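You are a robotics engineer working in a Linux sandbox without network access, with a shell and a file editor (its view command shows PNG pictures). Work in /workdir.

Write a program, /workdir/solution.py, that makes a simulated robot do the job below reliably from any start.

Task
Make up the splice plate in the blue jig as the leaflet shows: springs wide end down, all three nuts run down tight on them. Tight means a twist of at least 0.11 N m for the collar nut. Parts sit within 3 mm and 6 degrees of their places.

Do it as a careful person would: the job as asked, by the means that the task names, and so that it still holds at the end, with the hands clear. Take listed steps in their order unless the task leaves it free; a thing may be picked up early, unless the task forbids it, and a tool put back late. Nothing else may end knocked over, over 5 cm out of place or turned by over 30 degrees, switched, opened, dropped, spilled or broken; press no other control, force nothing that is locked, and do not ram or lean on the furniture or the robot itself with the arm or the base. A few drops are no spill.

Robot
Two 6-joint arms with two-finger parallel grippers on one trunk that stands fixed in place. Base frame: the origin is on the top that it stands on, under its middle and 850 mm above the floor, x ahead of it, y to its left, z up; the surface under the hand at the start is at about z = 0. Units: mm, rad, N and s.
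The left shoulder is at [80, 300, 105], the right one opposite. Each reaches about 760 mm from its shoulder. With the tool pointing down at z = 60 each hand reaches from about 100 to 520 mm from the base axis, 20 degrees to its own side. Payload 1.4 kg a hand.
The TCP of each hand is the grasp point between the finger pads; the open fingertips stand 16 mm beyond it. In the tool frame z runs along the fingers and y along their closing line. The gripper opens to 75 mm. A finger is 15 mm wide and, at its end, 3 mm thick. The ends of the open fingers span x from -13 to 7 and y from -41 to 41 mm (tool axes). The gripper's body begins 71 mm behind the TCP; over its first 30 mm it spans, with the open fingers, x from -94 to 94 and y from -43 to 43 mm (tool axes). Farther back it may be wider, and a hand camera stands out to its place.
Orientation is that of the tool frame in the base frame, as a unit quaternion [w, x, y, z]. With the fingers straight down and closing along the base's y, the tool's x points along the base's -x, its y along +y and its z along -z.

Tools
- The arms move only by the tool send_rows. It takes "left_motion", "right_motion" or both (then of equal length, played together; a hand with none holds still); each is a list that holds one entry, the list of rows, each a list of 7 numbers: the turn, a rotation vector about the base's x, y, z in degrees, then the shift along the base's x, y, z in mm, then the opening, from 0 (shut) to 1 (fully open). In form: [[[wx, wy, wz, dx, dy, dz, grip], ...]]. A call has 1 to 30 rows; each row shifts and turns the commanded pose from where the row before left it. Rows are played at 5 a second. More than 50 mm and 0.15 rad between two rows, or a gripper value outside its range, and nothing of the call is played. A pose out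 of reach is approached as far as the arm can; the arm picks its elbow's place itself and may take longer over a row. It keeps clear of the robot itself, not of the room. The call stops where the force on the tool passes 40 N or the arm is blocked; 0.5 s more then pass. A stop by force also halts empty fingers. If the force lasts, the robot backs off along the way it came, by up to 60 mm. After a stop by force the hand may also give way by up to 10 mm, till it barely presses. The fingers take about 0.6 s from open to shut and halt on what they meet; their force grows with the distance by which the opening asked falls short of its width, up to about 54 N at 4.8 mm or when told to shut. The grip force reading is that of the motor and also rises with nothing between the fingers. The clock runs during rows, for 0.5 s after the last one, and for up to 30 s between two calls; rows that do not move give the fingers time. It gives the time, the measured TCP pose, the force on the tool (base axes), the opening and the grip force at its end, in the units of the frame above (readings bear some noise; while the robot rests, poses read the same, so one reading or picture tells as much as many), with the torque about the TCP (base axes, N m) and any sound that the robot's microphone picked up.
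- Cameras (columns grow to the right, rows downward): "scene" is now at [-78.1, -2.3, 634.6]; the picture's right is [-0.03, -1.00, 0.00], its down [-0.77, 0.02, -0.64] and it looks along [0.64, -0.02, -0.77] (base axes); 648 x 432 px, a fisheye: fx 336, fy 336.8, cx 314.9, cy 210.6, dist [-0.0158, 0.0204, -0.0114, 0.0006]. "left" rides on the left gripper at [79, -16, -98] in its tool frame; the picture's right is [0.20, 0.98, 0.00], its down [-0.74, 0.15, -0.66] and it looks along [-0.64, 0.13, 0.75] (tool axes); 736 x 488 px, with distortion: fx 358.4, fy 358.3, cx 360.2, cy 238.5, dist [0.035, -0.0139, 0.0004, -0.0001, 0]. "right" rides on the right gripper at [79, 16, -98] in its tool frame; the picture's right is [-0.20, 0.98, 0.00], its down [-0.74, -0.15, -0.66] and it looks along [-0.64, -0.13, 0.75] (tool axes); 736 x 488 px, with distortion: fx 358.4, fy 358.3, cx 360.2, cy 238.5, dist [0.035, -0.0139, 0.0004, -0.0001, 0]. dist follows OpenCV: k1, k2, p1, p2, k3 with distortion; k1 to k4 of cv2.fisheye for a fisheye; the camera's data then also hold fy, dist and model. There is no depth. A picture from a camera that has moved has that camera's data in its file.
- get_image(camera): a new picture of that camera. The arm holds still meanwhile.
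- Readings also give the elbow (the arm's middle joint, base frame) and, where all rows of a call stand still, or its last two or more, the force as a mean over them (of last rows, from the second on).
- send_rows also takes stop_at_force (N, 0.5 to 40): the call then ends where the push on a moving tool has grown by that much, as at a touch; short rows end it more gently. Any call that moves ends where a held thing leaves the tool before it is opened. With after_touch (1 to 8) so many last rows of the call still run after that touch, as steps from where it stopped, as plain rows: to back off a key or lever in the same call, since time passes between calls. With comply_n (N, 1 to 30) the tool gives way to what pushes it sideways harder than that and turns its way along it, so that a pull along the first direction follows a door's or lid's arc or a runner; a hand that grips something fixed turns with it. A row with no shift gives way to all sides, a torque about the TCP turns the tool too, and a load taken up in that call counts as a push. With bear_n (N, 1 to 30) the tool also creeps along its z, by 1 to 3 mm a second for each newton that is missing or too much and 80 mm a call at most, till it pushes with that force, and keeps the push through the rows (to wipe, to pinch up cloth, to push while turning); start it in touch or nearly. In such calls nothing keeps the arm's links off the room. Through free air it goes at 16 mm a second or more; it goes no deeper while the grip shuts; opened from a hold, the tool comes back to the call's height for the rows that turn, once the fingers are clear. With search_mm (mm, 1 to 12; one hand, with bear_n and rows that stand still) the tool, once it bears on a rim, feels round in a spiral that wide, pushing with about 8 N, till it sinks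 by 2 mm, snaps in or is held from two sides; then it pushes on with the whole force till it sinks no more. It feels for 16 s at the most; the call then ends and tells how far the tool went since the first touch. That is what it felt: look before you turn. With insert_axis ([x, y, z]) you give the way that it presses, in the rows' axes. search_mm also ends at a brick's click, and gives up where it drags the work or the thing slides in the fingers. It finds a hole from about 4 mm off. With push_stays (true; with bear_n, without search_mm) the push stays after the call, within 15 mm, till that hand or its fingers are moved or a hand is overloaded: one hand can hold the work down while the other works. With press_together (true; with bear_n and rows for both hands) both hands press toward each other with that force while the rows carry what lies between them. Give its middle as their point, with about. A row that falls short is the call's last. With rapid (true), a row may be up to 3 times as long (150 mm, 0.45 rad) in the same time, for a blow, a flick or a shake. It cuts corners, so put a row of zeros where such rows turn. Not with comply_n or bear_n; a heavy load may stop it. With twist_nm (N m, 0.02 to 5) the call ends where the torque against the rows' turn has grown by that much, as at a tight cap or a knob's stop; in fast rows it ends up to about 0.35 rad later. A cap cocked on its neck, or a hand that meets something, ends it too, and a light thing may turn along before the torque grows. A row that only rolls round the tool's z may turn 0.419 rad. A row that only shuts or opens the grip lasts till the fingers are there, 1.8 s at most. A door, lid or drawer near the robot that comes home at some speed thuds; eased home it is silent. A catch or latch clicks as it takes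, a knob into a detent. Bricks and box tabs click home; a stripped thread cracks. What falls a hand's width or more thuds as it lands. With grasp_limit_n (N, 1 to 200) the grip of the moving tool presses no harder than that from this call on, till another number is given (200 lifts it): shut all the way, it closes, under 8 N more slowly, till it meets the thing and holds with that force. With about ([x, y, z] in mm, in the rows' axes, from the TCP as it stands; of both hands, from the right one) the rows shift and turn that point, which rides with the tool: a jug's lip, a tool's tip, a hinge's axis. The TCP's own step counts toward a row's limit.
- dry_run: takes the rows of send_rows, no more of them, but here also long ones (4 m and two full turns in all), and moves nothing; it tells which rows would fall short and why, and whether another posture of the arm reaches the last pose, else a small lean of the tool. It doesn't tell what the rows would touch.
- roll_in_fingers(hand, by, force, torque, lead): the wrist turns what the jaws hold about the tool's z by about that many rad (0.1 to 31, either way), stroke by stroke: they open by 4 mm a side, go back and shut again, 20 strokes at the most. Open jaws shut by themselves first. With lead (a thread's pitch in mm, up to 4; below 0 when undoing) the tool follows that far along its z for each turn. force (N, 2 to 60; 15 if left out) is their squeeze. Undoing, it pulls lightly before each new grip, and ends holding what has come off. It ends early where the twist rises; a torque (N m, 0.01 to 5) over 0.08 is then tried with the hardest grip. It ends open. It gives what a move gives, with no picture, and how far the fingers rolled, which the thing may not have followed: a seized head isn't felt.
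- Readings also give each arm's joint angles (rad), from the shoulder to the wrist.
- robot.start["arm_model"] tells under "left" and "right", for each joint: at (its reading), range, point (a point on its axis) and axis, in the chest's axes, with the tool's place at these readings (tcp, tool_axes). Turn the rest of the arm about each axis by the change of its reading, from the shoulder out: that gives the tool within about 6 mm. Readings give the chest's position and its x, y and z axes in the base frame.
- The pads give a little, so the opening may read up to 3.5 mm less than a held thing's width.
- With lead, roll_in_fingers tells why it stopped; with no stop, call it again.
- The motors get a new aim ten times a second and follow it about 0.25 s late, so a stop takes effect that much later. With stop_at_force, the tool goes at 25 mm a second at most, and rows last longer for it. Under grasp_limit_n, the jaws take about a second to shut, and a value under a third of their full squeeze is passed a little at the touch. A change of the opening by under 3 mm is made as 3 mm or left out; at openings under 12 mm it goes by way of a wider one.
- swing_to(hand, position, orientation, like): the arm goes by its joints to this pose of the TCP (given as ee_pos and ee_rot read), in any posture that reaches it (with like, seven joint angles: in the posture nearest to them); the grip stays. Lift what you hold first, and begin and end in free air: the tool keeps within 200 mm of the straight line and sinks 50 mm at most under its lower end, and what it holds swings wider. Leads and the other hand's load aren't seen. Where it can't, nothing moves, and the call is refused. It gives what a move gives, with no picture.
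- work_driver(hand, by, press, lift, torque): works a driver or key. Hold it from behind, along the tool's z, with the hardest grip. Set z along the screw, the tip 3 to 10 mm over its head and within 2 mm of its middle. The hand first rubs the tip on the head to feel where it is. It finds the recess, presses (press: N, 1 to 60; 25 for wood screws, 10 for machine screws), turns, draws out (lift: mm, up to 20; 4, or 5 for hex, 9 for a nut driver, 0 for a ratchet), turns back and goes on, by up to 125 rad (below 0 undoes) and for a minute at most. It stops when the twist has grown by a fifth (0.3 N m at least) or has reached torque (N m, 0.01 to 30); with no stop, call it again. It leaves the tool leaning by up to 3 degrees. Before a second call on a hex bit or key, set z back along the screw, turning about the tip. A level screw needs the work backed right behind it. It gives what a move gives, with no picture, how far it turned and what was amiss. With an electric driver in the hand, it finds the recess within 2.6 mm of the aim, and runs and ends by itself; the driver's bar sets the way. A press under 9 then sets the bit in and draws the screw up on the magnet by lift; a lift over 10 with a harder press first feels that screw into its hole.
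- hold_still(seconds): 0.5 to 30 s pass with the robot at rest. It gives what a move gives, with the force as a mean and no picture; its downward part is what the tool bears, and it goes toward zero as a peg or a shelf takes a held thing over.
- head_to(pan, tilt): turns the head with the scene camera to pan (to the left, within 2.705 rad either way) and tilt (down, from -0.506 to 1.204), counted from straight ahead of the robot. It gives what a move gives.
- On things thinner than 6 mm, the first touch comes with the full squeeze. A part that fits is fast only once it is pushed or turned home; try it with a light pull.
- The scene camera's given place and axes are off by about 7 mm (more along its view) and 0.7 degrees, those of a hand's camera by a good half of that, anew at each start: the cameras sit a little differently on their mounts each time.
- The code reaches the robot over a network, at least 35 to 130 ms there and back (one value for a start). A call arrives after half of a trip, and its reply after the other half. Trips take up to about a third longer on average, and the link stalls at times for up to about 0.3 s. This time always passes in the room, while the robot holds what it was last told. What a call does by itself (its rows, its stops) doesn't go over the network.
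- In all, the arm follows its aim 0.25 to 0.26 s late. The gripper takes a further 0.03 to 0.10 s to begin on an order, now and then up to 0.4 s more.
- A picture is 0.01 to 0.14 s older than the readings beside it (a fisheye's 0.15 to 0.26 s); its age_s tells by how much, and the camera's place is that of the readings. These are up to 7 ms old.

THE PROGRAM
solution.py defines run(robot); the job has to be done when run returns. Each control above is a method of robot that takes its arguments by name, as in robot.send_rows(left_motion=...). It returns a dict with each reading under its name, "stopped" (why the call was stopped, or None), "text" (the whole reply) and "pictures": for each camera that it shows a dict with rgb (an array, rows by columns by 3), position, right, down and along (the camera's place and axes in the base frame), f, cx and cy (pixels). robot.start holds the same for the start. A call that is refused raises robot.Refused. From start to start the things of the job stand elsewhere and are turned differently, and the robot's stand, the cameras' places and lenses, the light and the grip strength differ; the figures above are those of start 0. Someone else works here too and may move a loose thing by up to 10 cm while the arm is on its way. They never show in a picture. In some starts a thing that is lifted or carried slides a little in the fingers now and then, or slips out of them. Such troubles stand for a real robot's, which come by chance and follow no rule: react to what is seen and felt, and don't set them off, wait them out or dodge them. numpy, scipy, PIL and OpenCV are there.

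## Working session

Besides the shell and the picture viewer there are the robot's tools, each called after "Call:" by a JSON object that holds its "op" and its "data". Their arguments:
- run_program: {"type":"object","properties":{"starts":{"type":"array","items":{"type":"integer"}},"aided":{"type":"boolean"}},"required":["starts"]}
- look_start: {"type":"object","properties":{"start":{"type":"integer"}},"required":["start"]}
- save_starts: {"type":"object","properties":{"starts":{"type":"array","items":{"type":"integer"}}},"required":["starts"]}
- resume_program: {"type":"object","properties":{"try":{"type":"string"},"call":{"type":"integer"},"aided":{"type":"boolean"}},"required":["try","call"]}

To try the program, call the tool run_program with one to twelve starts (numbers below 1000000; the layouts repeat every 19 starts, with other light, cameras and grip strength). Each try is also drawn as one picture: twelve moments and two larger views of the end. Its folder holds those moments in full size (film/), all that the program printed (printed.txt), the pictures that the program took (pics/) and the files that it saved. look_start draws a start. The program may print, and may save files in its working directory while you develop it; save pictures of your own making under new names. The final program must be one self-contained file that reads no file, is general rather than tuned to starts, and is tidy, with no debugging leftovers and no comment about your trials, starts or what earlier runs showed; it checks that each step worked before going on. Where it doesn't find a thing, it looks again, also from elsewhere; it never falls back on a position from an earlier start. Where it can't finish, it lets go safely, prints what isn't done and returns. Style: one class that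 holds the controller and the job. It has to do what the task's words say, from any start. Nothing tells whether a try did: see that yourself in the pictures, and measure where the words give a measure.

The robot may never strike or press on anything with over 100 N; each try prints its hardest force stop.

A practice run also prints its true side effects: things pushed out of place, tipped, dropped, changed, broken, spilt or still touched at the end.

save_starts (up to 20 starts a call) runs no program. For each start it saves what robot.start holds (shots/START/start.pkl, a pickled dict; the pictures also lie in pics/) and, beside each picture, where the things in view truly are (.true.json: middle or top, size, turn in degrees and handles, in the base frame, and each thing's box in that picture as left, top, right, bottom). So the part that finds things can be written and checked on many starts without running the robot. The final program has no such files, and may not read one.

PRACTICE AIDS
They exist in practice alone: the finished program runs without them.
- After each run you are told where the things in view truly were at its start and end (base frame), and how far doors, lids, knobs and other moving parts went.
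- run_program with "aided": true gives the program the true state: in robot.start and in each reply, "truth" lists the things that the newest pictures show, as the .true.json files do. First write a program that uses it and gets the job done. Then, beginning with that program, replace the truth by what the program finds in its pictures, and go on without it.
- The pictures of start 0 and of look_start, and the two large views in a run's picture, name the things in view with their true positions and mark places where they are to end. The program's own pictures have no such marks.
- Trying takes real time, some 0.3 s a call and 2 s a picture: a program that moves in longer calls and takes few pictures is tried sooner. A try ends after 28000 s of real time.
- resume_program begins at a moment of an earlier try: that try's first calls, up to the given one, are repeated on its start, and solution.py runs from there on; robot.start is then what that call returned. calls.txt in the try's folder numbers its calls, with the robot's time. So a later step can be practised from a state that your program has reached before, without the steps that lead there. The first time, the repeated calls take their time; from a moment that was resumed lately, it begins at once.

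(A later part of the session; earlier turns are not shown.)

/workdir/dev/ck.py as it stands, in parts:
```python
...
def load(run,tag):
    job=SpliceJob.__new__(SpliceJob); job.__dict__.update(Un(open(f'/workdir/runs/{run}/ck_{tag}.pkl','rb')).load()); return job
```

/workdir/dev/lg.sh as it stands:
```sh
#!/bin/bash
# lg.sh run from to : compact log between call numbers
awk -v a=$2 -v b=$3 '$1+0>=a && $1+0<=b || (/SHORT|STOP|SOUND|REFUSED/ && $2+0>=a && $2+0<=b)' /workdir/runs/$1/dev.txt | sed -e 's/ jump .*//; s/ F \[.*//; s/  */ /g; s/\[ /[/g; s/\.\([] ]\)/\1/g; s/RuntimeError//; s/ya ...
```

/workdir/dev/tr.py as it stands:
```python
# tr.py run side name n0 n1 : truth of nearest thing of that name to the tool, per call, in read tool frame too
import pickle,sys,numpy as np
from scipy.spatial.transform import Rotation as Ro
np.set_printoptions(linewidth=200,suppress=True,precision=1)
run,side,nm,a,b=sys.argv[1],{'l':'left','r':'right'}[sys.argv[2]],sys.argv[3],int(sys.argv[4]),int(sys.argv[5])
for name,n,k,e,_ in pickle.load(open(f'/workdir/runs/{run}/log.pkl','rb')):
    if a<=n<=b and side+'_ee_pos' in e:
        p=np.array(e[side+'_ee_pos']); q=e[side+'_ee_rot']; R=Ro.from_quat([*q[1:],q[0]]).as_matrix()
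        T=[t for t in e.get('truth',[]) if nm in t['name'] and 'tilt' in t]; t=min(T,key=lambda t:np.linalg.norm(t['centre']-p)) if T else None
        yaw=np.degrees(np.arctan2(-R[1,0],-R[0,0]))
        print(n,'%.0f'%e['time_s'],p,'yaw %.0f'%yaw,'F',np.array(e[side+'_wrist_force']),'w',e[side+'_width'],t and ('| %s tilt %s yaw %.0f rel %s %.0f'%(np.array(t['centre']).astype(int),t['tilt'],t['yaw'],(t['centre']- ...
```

```bash
cd /workdir/dev; python tr.py 018_start109 l bolt 131 148 | cut -c1-130;  ./lg.sh 018_start109 112 127; ./lg.sh 018_start109 220 298; python tr.py 018_start109 l bolt 236 292 | cut -c1-130 | awk 'NR%2'
```

```text
131 278 [232.8 195.9  79.2] yaw -2 F [-0.2  0.3  1.3] w 10.5 | [229 200  76] tilt 1 yaw -90 rel [4.1 3.9 3.1] -88 
132 279 [232.1 196.3  76.4] yaw -2 F [-0.4  0.2  0.7] w 10.5 | [228 201  73] tilt 1 yaw -90 rel [4.5 4.5 3.3] -88 
133 280 [231.9 194.9  75.1] yaw -3 F [-1.1  1.3 -1.3] w 10.5 | [228 200  71] tilt 1 yaw -91 rel [4.3 4.8 4. ] -88 
135 281 [231.9 195.   72.8] yaw -3 F [0.1 1.7 0.9] w 10.5 | [228 200  69] tilt 1 yaw -91 rel [4.3 4.7 3.7] -88 
136 282 [232.5 194.4  69.3] yaw -3 F [ 1.6 -0.7  1.9] w 10.5 | [229 199  66] tilt 1 yaw -91 rel [3.9 4.3 3.2] -88 
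137 282 [231.4 195.6  66.5] yaw -2 F [ 3.8 -1.2  0.3] w 10.5 | [228 200  62] tilt 1 yaw -91 rel [3.8 4.1 4.4] -89 
138 283 [231.6 195.4  65.3] yaw -2 F [ 2.  -0.8  4.4] w 10.5 | [228 200  62] tilt 1 yaw -91 rel [3.9 4.4 3.2] -89 
139 284 [231.4 195.4  64.9] yaw -2 F [ 3.2 -1.2 12. ] w 10.5 | [228 200  62] tilt 1 yaw -91 rel [3.7 4.4 2.8] -89 
140 285 [231.3 195.1  65.3] yaw -2 F [-0.2  0.2  2.7] w 10.5 | [227 200  62] tilt 1 yaw -91 rel [4.7 4.6 3.2] -89 
141 290 [229.5 194.3  64.3] yaw -3 F [ 0.1  1.1 15.2] w 10.5 | [226 199  61] tilt 1 yaw -91 rel [3.9 4.4 3.2] -88 
142 291 [229.7 194.3  64.8] yaw -3 F [-2.   1.7  4.7] w 10.5 | [226 199  62] tilt 1 yaw -91 rel [4.1 4.4 2.7] -88 
143 292 [229.4 194.3  64.5] yaw -3 F [ 2.1  0.6 13.2] w 10.5 | [226 199  61] tilt 1 yaw -91 rel [3.8 4.4 3.4] -88 
144 293 [229.2 194.4  64.2] yaw -3 F [ 2.4  0.7 18.8] w 10.5 | [225 199  61] tilt 1 yaw -91 rel [4.6 4.3 3.1] -88 
145 294 [229.  194.3  63.9] yaw -3 F [ 1.   1.1 21.2] w 10.5 | [225 199  61] tilt 1 yaw -91 rel [4.4 4.4 2.8] -88 
146 294 [229.1 194.   64.3] yaw -3 F [-1.1  1.6 12.2] w 10.5 | [225 199  61] tilt 0 yaw -91 rel [4.5 4.7 3.2] -88 
147 295 [229.  194.7  64.1] yaw -3 F [ 2.8 -0.5 22.3] w 10.5 | [225 199  61] tilt 0 yaw -91 rel [4.3 4.  3. ] -88 
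148 296 [227.6 195.2  62.7] yaw -3 F [ 2.2  1.1 23.2] w 10.5 | [225 199  61] tilt 0 yaw -91 rel [2.8 3.6 1.7] -88 
 113 t256 locate 0.61 bolt [-83.4 284 38.1] lean 0.9 yaw 18 | true [-84 282 38] tilt 0 yaw 18
 115 t258 locate 0.61 bolt [-83.5 283.8 38 ] lean 0.7 yaw 17 | true [-84 282 38] tilt 0 yaw 18
 123 t265 adv 8 short -0.3 miss [0 1 -0.2]
 124 t267 width 10.5
 127 t275 load 0.59 d [-1 0 -1 0 -0 -1] bolt [1.2 -0.2 99.3] lean 0.2 yaw -89 | true [-1 -1 102] tilt 1 yaw -89
 220 t407 locate 1.00 bolt [-67.1 270 38.5] lean 0.8 yaw 120 | true [-68 269 38] tilt 0 yaw -59
 227 t413 adv 7 short 0.1 miss [0.1 0.3 0.1]
 228 t415 width 10.5
 231 t422 load 0.60 d [-0 0 -1 0 0 -1] bolt [-2.1 -0.6 98.9] lean 0.7 yaw 90 | true [-4 -1 101] tilt 1 yaw -89
 238 t427 adv 7 short 1.2 miss [-0.7 -0.3 1.3]
 239 t427 load 0.53 d [0 -0 -0 -0 -0 1] bolt [-0.8 0.3 70.7] lean 0.3 yaw 89 | true [-3 0 73] tilt 0 yaw -90
 243 t431 adv 4 short 11.0 miss [-4.8 1.5 10.4]
 245 t437 WRIGGLE 40.4 -> 37.3
 250 t441 adv 5 short 2.7 miss [-7.3 2 3.5]
 255 t446 adv 4 short 1.6 miss [5.2 -1.4 2.2]
 256 t446 load 0.58 d [0 -0 -0 0 0 -1] bolt [7.2 -1.7 71.5] lean 2.3 yaw 91 | true [5 -2 73] tilt 2 yaw -89
 267 t455 adv 11 short 3.2 miss [-4.8 1.8 4 ]
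 269 t461 WRIGGLE 34.0 -> 33.6
 273 t464 adv 4 short 2.6 miss [-5 0.9 3.1]
 278 t469 adv 4 short 0.7 miss [10.7 -4.7 2.2]
 279 t469 load 0.53 d [-0 -0 -0 -0 -0 0] bolt [13.5 -4.9 71.4] lean 3.8 yaw 90 | true [12 -5 73] tilt 3 yaw -90
 287 t475 adv 8 short 0.2 miss [0.6 -0.2 0.2]
 291 t479 adv 4 short 8.1 miss [2.2 -0 8.3]
 298 t487 let go bolt [1.1 -0.1 50.7] lean 0.5 yaw 90 | true [0 -1 52] tilt 0 yaw -90
236 426 [231.  196.   77.9] yaw -2 F [ 0.  -1.8  3.6] w 10.5 | [227 200  73] tilt 0 yaw -90 rel [4.4 3.7 4.8] -88 
238 427 [230.1 194.9  77.6] yaw -3 F [-2.7  1.5  4.1] w 10.5 | [227 200  73] tilt 0 yaw -90 rel [3.6 4.8 4.5] -87 
241 429 [227.6 196.2  74.1] yaw -3 F [-0.4  0.9  4.7] w 10.5 | [224 200  70] tilt 2 yaw -90 rel [3.9 3.5 4.1] -87 
243 431 [225.9 196.2  73. ] yaw -2 F [-3.5  0.7 -1.7] w 10.5 | [222 200  68] tilt 1 yaw -90 rel [4.2 3.5 5. ] -88 
245 437 [224.2 196.   69.8] yaw -2 F [ 0.7 -1.1  2.2] w 10.5 | [220 200  65] tilt 2 yaw -90 rel [4.5 3.7 4.8] -88 
247 439 [223.5 196.5  67.1] yaw -2 F [-2.4 -0.6  4.2] w 10.5 | [220 200  63] tilt 2 yaw -90 rel [3.7 3.2 4.2] -88 
249 440 [222.9 197.   65.1] yaw -2 F [ 1.1  0.9 19.4] w 10.5 | [219 200  61] tilt 2 yaw -90 rel [4.1 2.7 4.1] -88 
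251 442 [245.4 190.4  81. ] yaw -2 F [-0.3  0.3 -1.3] w 10.5 | [242 195  75] tilt 3 yaw -90 rel [4.2 4.3 5.7] -88 
253 444 [238.3 192.7  78.6] yaw -2 F [ 2.6 -0.6  5.8] w 10.5 | [236 198  73] tilt 2 yaw -89 rel [2.9 5.1 5.5] -87 
255 446 [236.4 192.9  78.4] yaw -2 F [-0.5  0.7  3.9] w 10.5 | [236 198  73] tilt 2 yaw -89 rel [1.  5.  5.4] -87 
258 448 [225.7 196.1  74. ] yaw -3 F [-0.3 -0.9  1.3] w 10.5 | [223 200  69] tilt 1 yaw -90 rel [3.  3.6 5. ] -87 
260 449 [223.4 196.2  70.6] yaw -4 F [-0.6  1.1  2.3] w 10.5 | [220 201  66] tilt 2 yaw -91 rel [3.7 4.4 4.7] -87 
262 451 [224.2 196.7  70.3] yaw -3 F [-3.6  0.7  0.6] w 10.5 | [220 201  66] tilt 2 yaw -91 rel [4.5 3.9 4.4] -88 
264 452 [224.9 195.9  69.6] yaw -4 F [-1.6  0.9  2.7] w 10.5 | [221 200  65] tilt 2 yaw -91 rel [4.2 3.7 4.6] -87 
266 454 [223.4 197.   65.5] yaw -4 F [-1.9 -0.2 11.8] w 10.5 | [219 201  62] tilt 2 yaw -91 rel [4.7 3.6 3.5] -87 
268 460 [223.5 196.3  65.4] yaw -4 F [-3.5  1.2 10.9] w 10.5 | [219 200  61] tilt 2 yaw -90 rel [4.8 3.3 4.4] -86 
270 462 [223.9 196.6  65.7] yaw -4 F [-1.  -1.6  9.6] w 10.5 | [219 200  62] tilt 2 yaw -90 rel [5.2 3.  3.7] -86 
272 463 [223.6 196.3  64.8] yaw -4 F [-1.4  0.4 24.3] w 10.5 | [219 200  61] tilt 2 yaw -90 rel [4.9 3.3 3.8] -86 
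274 466 [247.3 189.   79. ] yaw -4 F [-0.9  1.3 -0.8] w 10.5 | [244 194  73] tilt 3 yaw -90 rel [4.2 4.7 5.7] -86 
276 467 [244.8 190.3  78.3] yaw -3 F [ 1.  -0.7 12.6] w 10.5 | [243 194  73] tilt 4 yaw -90 rel [2.5 3.5 5.1] -87 
278 469 [241.8 189.7  78.2] yaw -3 F [ 3.6 -0.3 12.6] w 10.5 | [242 195  73] tilt 3 yaw -90 rel [0.6 5.3 5.2] -87 
281 471 [221.5 198.4  71.9] yaw -3 F [-0.5  0.2  0.4] w 10.5 | [219 202  68] tilt 3 yaw -90 rel [2.7 3.3 4.1] -87 
283 472 [227.1 196.7  68.6] yaw -3 F [-3.3 -1.1 -1.8] w 10.5 | [224 201  64] tilt 4 yaw -90 rel [3.4 4.  4.7] -87 
285 474 [230.  194.7  65.4] yaw -3 F [ 1.2 -1.5 -0.3] w 10.5 | [228 199  61] tilt 5 yaw -90 rel [2.3 4.  4.5] -87 
287 475 [230.1 194.7  62.3] yaw -3 F [-0.7  1.2  1.2] w 10.5 | [228 199  58] tilt 5 yaw -90 rel [2.5 4.  4.4] -87 
289 477 [230.1 195.3  56.7] yaw -3 F [ 0.6 -0.7  2.3] w 10.5 | [228 199  52] tilt 5 yaw -90 rel [2.4 3.5 4.7] -87 
291 479 [230.1 194.9  56.4] yaw -3 F [-0.2  0.5  6. ] w 10.5 | [228 199  52] tilt 5 yaw -90 rel [2.5 3.9 4.4] -87 
```

```bash
cd /workdir/dev; cat cmd.py | head -30; python - <<'EOF'
import pickle,numpy as np
np.set_printoptions(linewidth=200,suppress=True,precision=1)
L=pickle.load(open('/workdir/runs/018_start109/log.pkl','rb'))
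c=np.zeros(6)
for name,n,k,e,_ in L:
    if 231<=n<=290 and name=='send_rows':
        r=np.array(k['left_motion'][0]).sum(0); c+=r[:6]
        if n==232: c[3:]=e['left_ee_pos']; c[:3]=0
        print(n,'cmd',c[3:],c[:3],'got',np.array(e['left_ee_pos']),'q',np.degrees(e['left_joint angles'])[[0,1,3,4,5,6]],'F',np.array(e['left_wrist_force']),np.array(e['left_wrist_torque'])*10)
EOF
```

```text
# cmd.py run side a b : rows sent and the read motion
import pickle,sys,numpy as np
np.set_printoptions(linewidth=200,suppress=True,precision=1)
run,side,a,b=sys.argv[1],{'l':'left','r':'right'}[sys.argv[2]],int(sys.argv[3]),int(sys.argv[4]); last=None; lag=np.zeros(3)
for name,n,k,e,_ in pickle.load(open(f'/workdir/runs/{run}/log.pkl','rb')):
    if side+'_ee_pos' in e:
        p=np.array(e[side+'_ee_pos']); R=np.array(k.get(side+'_motion',[[[0]*7]])[0])
        if last is not None: lag+=R[:,3:6].sum(0)-(p-last)
        if e['stopped']: lag[:]=0
        if a<=n<=b: print(n,'%.1f'%e['time_s'],len(R),'sent',R[:,3:6].sum(0),'moved',p-last,'cmd-read',lag,'F',np.array(e[side+'_wrist_force']),'w',e[side+'_width'],np.degrees(e[side+'_joint angles']).round(1))
        last=p
232 cmd [229.3 194.7  97.7] [0. 0. 0.] got [229.3 194.7  97.7] q [ 28.4  -8.3 118.1  68.8  92.6  26.3] F [-1.3 -0.9  1.3] [ 0.1  0.3 -0.1]
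233 cmd [230.2 195.   89.8] [-0.1 -0.3 -0.3] got [230.8 194.8  90.1] q [ 28.3  -8.1 119.7  66.7  92.6  26.1] F [0.4 0.3 1.6] [0.  0.5 0.1]
234 cmd [230.2 195.2  82.2] [-0.1 -0.3 -0.4] got [230.2 195.   81.9] q [ 28.3  -8.2 121.6  64.7  92.6  26. ] F [ 1.2 -0.8 -0.1] [-0.3  0.4  0.5]
235 cmd [230.5 195.4  79.7] [-0.1 -0.3 -0.6] got [231.4 195.4  79.8] q [ 28.1  -8.2 122.   64.   92.6  25.8] F [ 0.1 -1.6  1.4] [-0.3  0.4  0.3]
236 cmd [230.2 195.3  77.2] [-0.1 -0.1 -0.6] got [231.  196.   77.9] q [ 28.   -8.2 122.5  63.6  92.4  25.5] F [ 0.  -1.8  3.6] [0.3 0.1 0. ]
237 cmd [230.1 194.8  75.8] [ 0.  -0.1 -0.7] got [230.2 195.2  77.5] q [ 28.2  -8.1 122.5  63.5  92.4  25.5] F [ 1.5 -0.6  9. ] [ 0.5  0.  -0.1]
238 cmd [230.1 194.8  77.4] [ 0.  -0.1 -0.7] got [230.1 194.9  77.6] q [ 28.3  -8.  122.5  63.6  92.4  25.5] F [-2.7  1.5  4.1] [ 0.3 -0.4  0.1]
240 cmd [230.5 194.6  74.9] [ 0.1  0.1 -0.4] got [229.9 194.7  77. ] q [ 28.4  -7.4 122.2  63.9  92.4  25.5] F [-1.6  1.8  8.2] [ 0.5 -0.2 -0.3]
241 cmd [231.1 194.6  72.4] [ 0.  -0.1 -0. ] got [227.6 196.2  74.1] q [ 28.2  -7.  122.6  64.   92.2  25.5] F [-0.4  0.9  4.7] [ 0.4  0.2 -0.4]
242 cmd [232.9 193.7  70. ] [-0.1 -0.8  0.2] got [226.8 196.1  73.6] q [ 28.1  -7.4 123.   63.7  92.2  25.8] F [ 1.3 -1.9 12.2] [ 0.2  0.2 -0.1]
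243 cmd [232.9 193.7  73. ] [-0.1 -0.8  0.2] got [225.9 196.2  73. ] q [ 28.2  -7.5 123.2  63.7  92.1  25.8] F [-3.5  0.7 -1.7] [0. 0. 0.]
244 cmd [232.9 193.7  69. ] [-0.1 -0.8  0.2] got [224.2 196.   69.6] q [ 28.6  -7.3 123.9  63.1  92.3  26.1] F [-1.7 -0.4  2.3] [ 0.1  1.  -0.6]
245 cmd [232.9 193.7  69.5] [-0.1 -0.8  0.2] got [224.2 196.   69.8] q [ 28.6  -7.4 123.9  63.1  92.3  26.1] F [ 0.7 -1.1  2.2] [ 0.3  1.  -0.4]
246 cmd [234.  193.4  67.1] [-0.2 -1.   0.2] got [224.3 196.3  69.3] q [ 28.5  -7.3 124.   63.   92.3  26.1] F [-2.  -0.5  4. ] [ 0.3  1.  -0.2]
247 cmd [235.1 193.2  64.6] [-0.3 -1.2  0.2] got [223.5 196.5  67.1] q [ 28.5  -7.  124.3  62.8  92.2  26.1] F [-2.4 -0.6  4.2] [ 0.5  1.  -0.5]
248 cmd [236.3 192.8  62.2] [-0.4 -1.4  0.2] got [223.  196.7  65.7] q [ 28.2  -6.9 124.6  62.5  91.9  26.1] F [-2.4 -0.2  7.7] [-0.6  1.1  0.1]
249 cmd [237.6 192.5  59.7] [-0.4 -1.7  0.2] got [222.9 197.   65.1] q [ 28.1  -6.9 124.7  62.4  91.8  25.9] F [ 1.1  0.9 19.4] [-1.3  1.   0.5]
250 cmd [237.6 192.5  64.1] [-0.4 -1.7  0.2] got [223.2 196.8  65.9] q [ 28.1  -6.9 124.6  62.5  91.8  25.9] F [-3.9  2.3  4.7] [-1.1  0.3  0.3]
251 cmd [245.4 190.3  83.1] [-0.7 -3.6  0.2] got [245.4 190.4  81. ] q [ 28.2  -7.3 120.8  61.9  93.6  25.9] F [-0.3  0.3 -1.3] [-0.2  0.4 -0.3]
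252 cmd [237.4 192.5  80.2] [-0.5 -1.8  0.2] got [241.9 191.4  79.3] q [ 28.3  -7.7 121.5  61.9  93.4  26. ] F [ 1.7 -0.4 -0.7] [ 0.2 -0.4 -0.3]
253 cmd [231.4 194.3  77.4] [-0.3 -0.3  0.2] got [238.3 192.7  78.6] q [ 28.4  -7.7 121.8  62.5  93.3  26.1] F [ 2.6 -0.6  5.8] [ 0.1 -0.3 -0.2]
254 cmd [227.3 195.3  75.2] [-0.2  0.8  0.2] got [237.2 193.2  77.8] q [ 28.2  -8.  122.1  62.4  93.1  26.2] F [ 2.6  0.1 16.9] [ 0.3 -0.6  0.3]
255 cmd [227.3 195.3  78.4] [-0.2  0.8  0.2] got [236.4 192.9  78.4] q [ 28.3  -8.  122.   62.6  93.1  26.2] F [-0.5  0.7  3.9] [ 0.3 -0.4 -0.2]
257 cmd [223.3 196.4  75.7] [-0.   2.1 -0.5] got [226.7 194.6  76.3] q [ 28.4  -7.6 122.6  64.1  92.1  26.1] F [ 0.  -0.2  0.7] [-0.1 -0.3  0.2]
258 cmd [224.7 196.5  73.2] [-0.1  1.8 -1.2] got [225.7 196.1  74. ] q [ 28.2  -7.3 122.9  64.   91.9  25.4] F [-0.3 -0.9  1.3] [0.6 0.  0.2]
259 cmd [226.6 195.8  70.8] [-0.1  1.3 -1.6] got [223.9 196.   71.9] q [ 28.4  -7.  123.2  63.9  91.7  25. ] F [-0.9  1.   2.9] [ 0.6  0.3 -0.2]
260 cmd [229.4 195.1  69.3] [-0.3  0.5 -1.6] got [223.4 196.2  70.6] q [ 28.5  -6.9 123.4  63.8  91.8  24.9] F [-0.6  1.1  2.3] [0.4 0.8 0.3]
261 cmd [232.5 194.3  69.1] [-0.6 -0.3 -1.6] got [224.  197.2  70.5] q [ 28.2  -7.  123.6  63.6  91.9  24.9] F [ 1.1 -1.1  3.3] [0.6 0.6 0.3]
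262 cmd [235.3 193.   69. ] [-0.8 -1.1 -1.7] got [224.2 196.7  70.3] q [ 28.4  -7.  123.6  63.4  91.9  24.9] F [-3.6  0.7  0.6] [0.7 1.1 0.4]
263 cmd [238.  192.   69.1] [-1.1 -1.8 -1.7] got [224.5 196.8  70.3] q [ 28.3  -7.  123.6  63.4  91.9  24.7] F [-0.1 -0.4  2.1] [0.7 1.3 0.1]
264 cmd [240.5 190.9  66.7] [-1.2 -2.4 -1.6] got [224.9 195.9  69.6] q [ 28.5  -7.  123.7  63.   92.   24.7] F [-1.6  0.9  2.7] [0.8 1.3 0.2]
265 cmd [242.8 190.3  64.3] [-1.4 -3.  -1.5] got [223.3 196.7  66. ] q [ 28.5  -7.2 124.7  62.3  91.8  24.7] F [ 0.  -0.4  4.9] [0.9 1.8 0.2]
266 cmd [243.7 190.   61.8] [-1.5 -3.2 -1.4] got [223.4 197.   65.5] q [ 28.3  -7.1 124.7  62.2  91.8  24.7] F [-1.9 -0.2 11.8] [0.1 1.8 0.9]
267 cmd [243.7 190.   65.8] [-1.5 -3.2 -1.4] got [224.  196.8  66.3] q [ 28.3  -7.1 124.6  62.3  91.8  24.7] F [-6.1  1.   1.2] [0.4 0.6 0.4]
268 cmd [243.7 190.   61.8] [-1.5 -3.2 -1.4] got [223.5 196.3  65.4] q [ 28.5  -7.1 124.8  62.1  91.7  24.6] F [-3.5  1.2 10.9] [0.1 1.3 0.7]
269 cmd [243.7 190.   64.3] [-1.5 -3.2 -1.4] got [223.7 196.1  65.9] q [ 28.5  -7.1 124.7  62.1  91.7  24.6] F [-4.4  2.1  3.8] [-0.6  0.4  0.4]
270 cmd [244.6 189.8  61.8] [-1.5 -3.3 -1.4] got [223.9 196.6  65.7] q [ 28.3  -7.2 124.7  62.1  91.7  24.6] F [-1.  -1.6  9.6] [ 0.2  1.2 -0.2]
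271 cmd [245.4 189.5  59.3] [-1.5 -3.5 -1.3] got [223.8 196.8  65.2] q [ 28.2  -7.1 124.8  62.   91.6  24.6] F [-2.8  0.8 15.1] [0.  1.  0.1]
272 cmd [246.3 189.1  56.9] [-1.5 -3.7 -1.3] got [223.6 196.3  64.8] q [ 28.2  -7.  124.9  62.   91.5  24.6] F [-1.4  0.4 24.3] [1.3 1.5 0.1]
273 cmd [246.3 189.1  62. ] [-1.5 -3.7 -1.3] got [223.8 195.9  65.4] q [ 28.3  -7.1 124.7  62.   91.5  24.6] F [-5.   2.5  9. ] [0.1 0.8 0.4]
274 cmd [251.7 188.   81.2] [-1.3 -5.  -1.1] got [247.3 189.   79. ] q [ 28.5  -7.2 121.   61.   93.5  24.8] F [-0.9  1.3 -0.8] [ 0.7  1.  -0.6]
275 cmd [242.6 191.3  78.4] [-0.9 -2.8 -1.1] got [246.1 189.   78.9] q [ 28.4  -7.4 121.3  60.9  93.3  24.9] F [ 3.2 -2.3  7.5] [ 0.7  0.4 -0.7]
276 cmd [234.1 194.5  75.8] [-0.4 -0.6 -1.1] got [244.8 190.3  78.3] q [ 28.1  -7.5 121.5  61.   93.   24.9] F [ 1.  -0.7 12.6] [ 0.6 -0.2  0.2]
277 cmd [226.4 197.   73.6] [ 0.2  1.4 -1.3] got [241.3 190.4  76.7] q [ 28.3  -7.8 122.1  61.1  92.8  24.9] F [ 5.  -1.5 20. ] [ 1.2  0.2 -0.2]
278 cmd [226.4 197.   77.1] [ 0.2  1.4 -1.3] got [241.8 189.7  78.2] q [ 28.3  -7.7 121.8  61.3  92.7  24.9] F [ 3.6 -0.3 12.6] [ 0.6 -0.8 -0.4]
280 cmd [219.8 199.8  74.3] [ 0.9  3.5 -1.2] got [230.2 193.   76. ] q [ 28.3  -7.  122.1  63.7  91.7  24.9] F [0.1 0.6 7.4] [-1.1 -0.6  0.2]
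281 cmd [219.6 200.8  71.7] [ 1.2  3.7 -1.1] got [221.5 198.4  71.9] q [ 28.1  -6.4 122.9  65.   91.7  24.9] F [-0.5  0.2  0.4] [-0.1  0.1  0. ]
282 cmd [224.1 198.9  69.9] [ 0.8  2.6 -1.1] got [223.8 197.9  69.9] q [ 28.2  -6.3 123.2  64.   92.   24.9] F [-0.5  0.8  1.5] [ 0.   0.3 -0.4]
283 cmd [227.4 197.3  70. ] [ 0.4  1.9 -1.1] got [227.1 196.7  68.6] q [ 28.   -6.1 123.2  63.2  92.   24.9] F [-3.3 -1.1 -1.8] [0.  0.5 0. ]
284 cmd [228.8 196.3  67.5] [ 0.1  1.4 -1.2] got [230.  195.4  67.2] q [ 28.   -6.  123.3  62.3  92.   24.8] F [ 0.1 -0.7  0.8] [0.  0.4 0.3]
285 cmd [228.6 196.   65.1] [-0.1  1.3 -1.2] got [230.  194.7  65.4] q [ 28.2  -6.  123.7  61.7  92.1  24.8] F [ 1.2 -1.5 -0.3] [-0.2  0.8 -0.1]
286 cmd [228.5 196.1  62.6] [-0.1  1.3 -1.2] got [229.7 194.8  62.8] q [ 28.1  -5.9 124.3  61.1  92.   24.8] F [0.1 0.1 1. ] [-0.2  0.4  0. ]
287 cmd [228.5 196.1  61.9] [-0.1  1.3 -1.2] got [230.1 194.7  62.3] q [ 28.1  -5.8 124.4  60.9  92.   24.8] F [-0.7  1.2  1.2] [0.2 0.4 0. ]
288 cmd [228.1 196.1  59.4] [-0.1  1.3 -1.2] got [229.8 194.9  59.9] q [ 28.2  -5.8 124.8  60.3  92.   24.8] F [-1.2  0.3  0.5] [0.2 0.5 0. ]
289 cmd [227.8 196.1  57. ] [-0.2  1.3 -1.2] got [230.1 195.3  56.7] q [ 28.   -5.8 125.5  59.4  92.   24.8] F [ 0.6 -0.7  2.3] [ 0.3  0.2 -0.1]
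290 cmd [227.5 196.1  54.5] [-0.2  1.3 -1.2] got [230.2 195.   56.2] q [ 28.1  -5.7 125.6  59.3  92.   24.8] F [ 1.5 -0.2  9.3] [-0.7  0.8 -0.1]
```

```bash
cd /workdir; wc -l src/*.py; cat dev/build.sh
```

```text
    83 src/10_geometry.py
   202 src/20_shapes.py
   192 src/25_parts.py
   247 src/30_vision.py
   176 src/35_recognise.py
    74 src/40_arm.py
   144 src/50_job.py
    93 src/55_motion.py
   222 src/60_plan.py
   165 src/65_moves.py
   107 src/70_measure.py
   206 src/75_handle.py
    74 src/80_nuts.py
   141 src/85_job.py
  2126 total
#!/bin/bash
# build.sh [experiment file]: concatenates src (+ experiment) into solution.py
cd /workdir
cat src/*.py > /tmp/sol.py
if [ -n "$1" ]; then cat dev/devjob.py "$1" >> /tmp/sol.py; fi
python -c "import ast;ast.parse(open('/tmp/sol.py').read())" && cp /tmp/sol.py solution.py && wc -l solution.py
```

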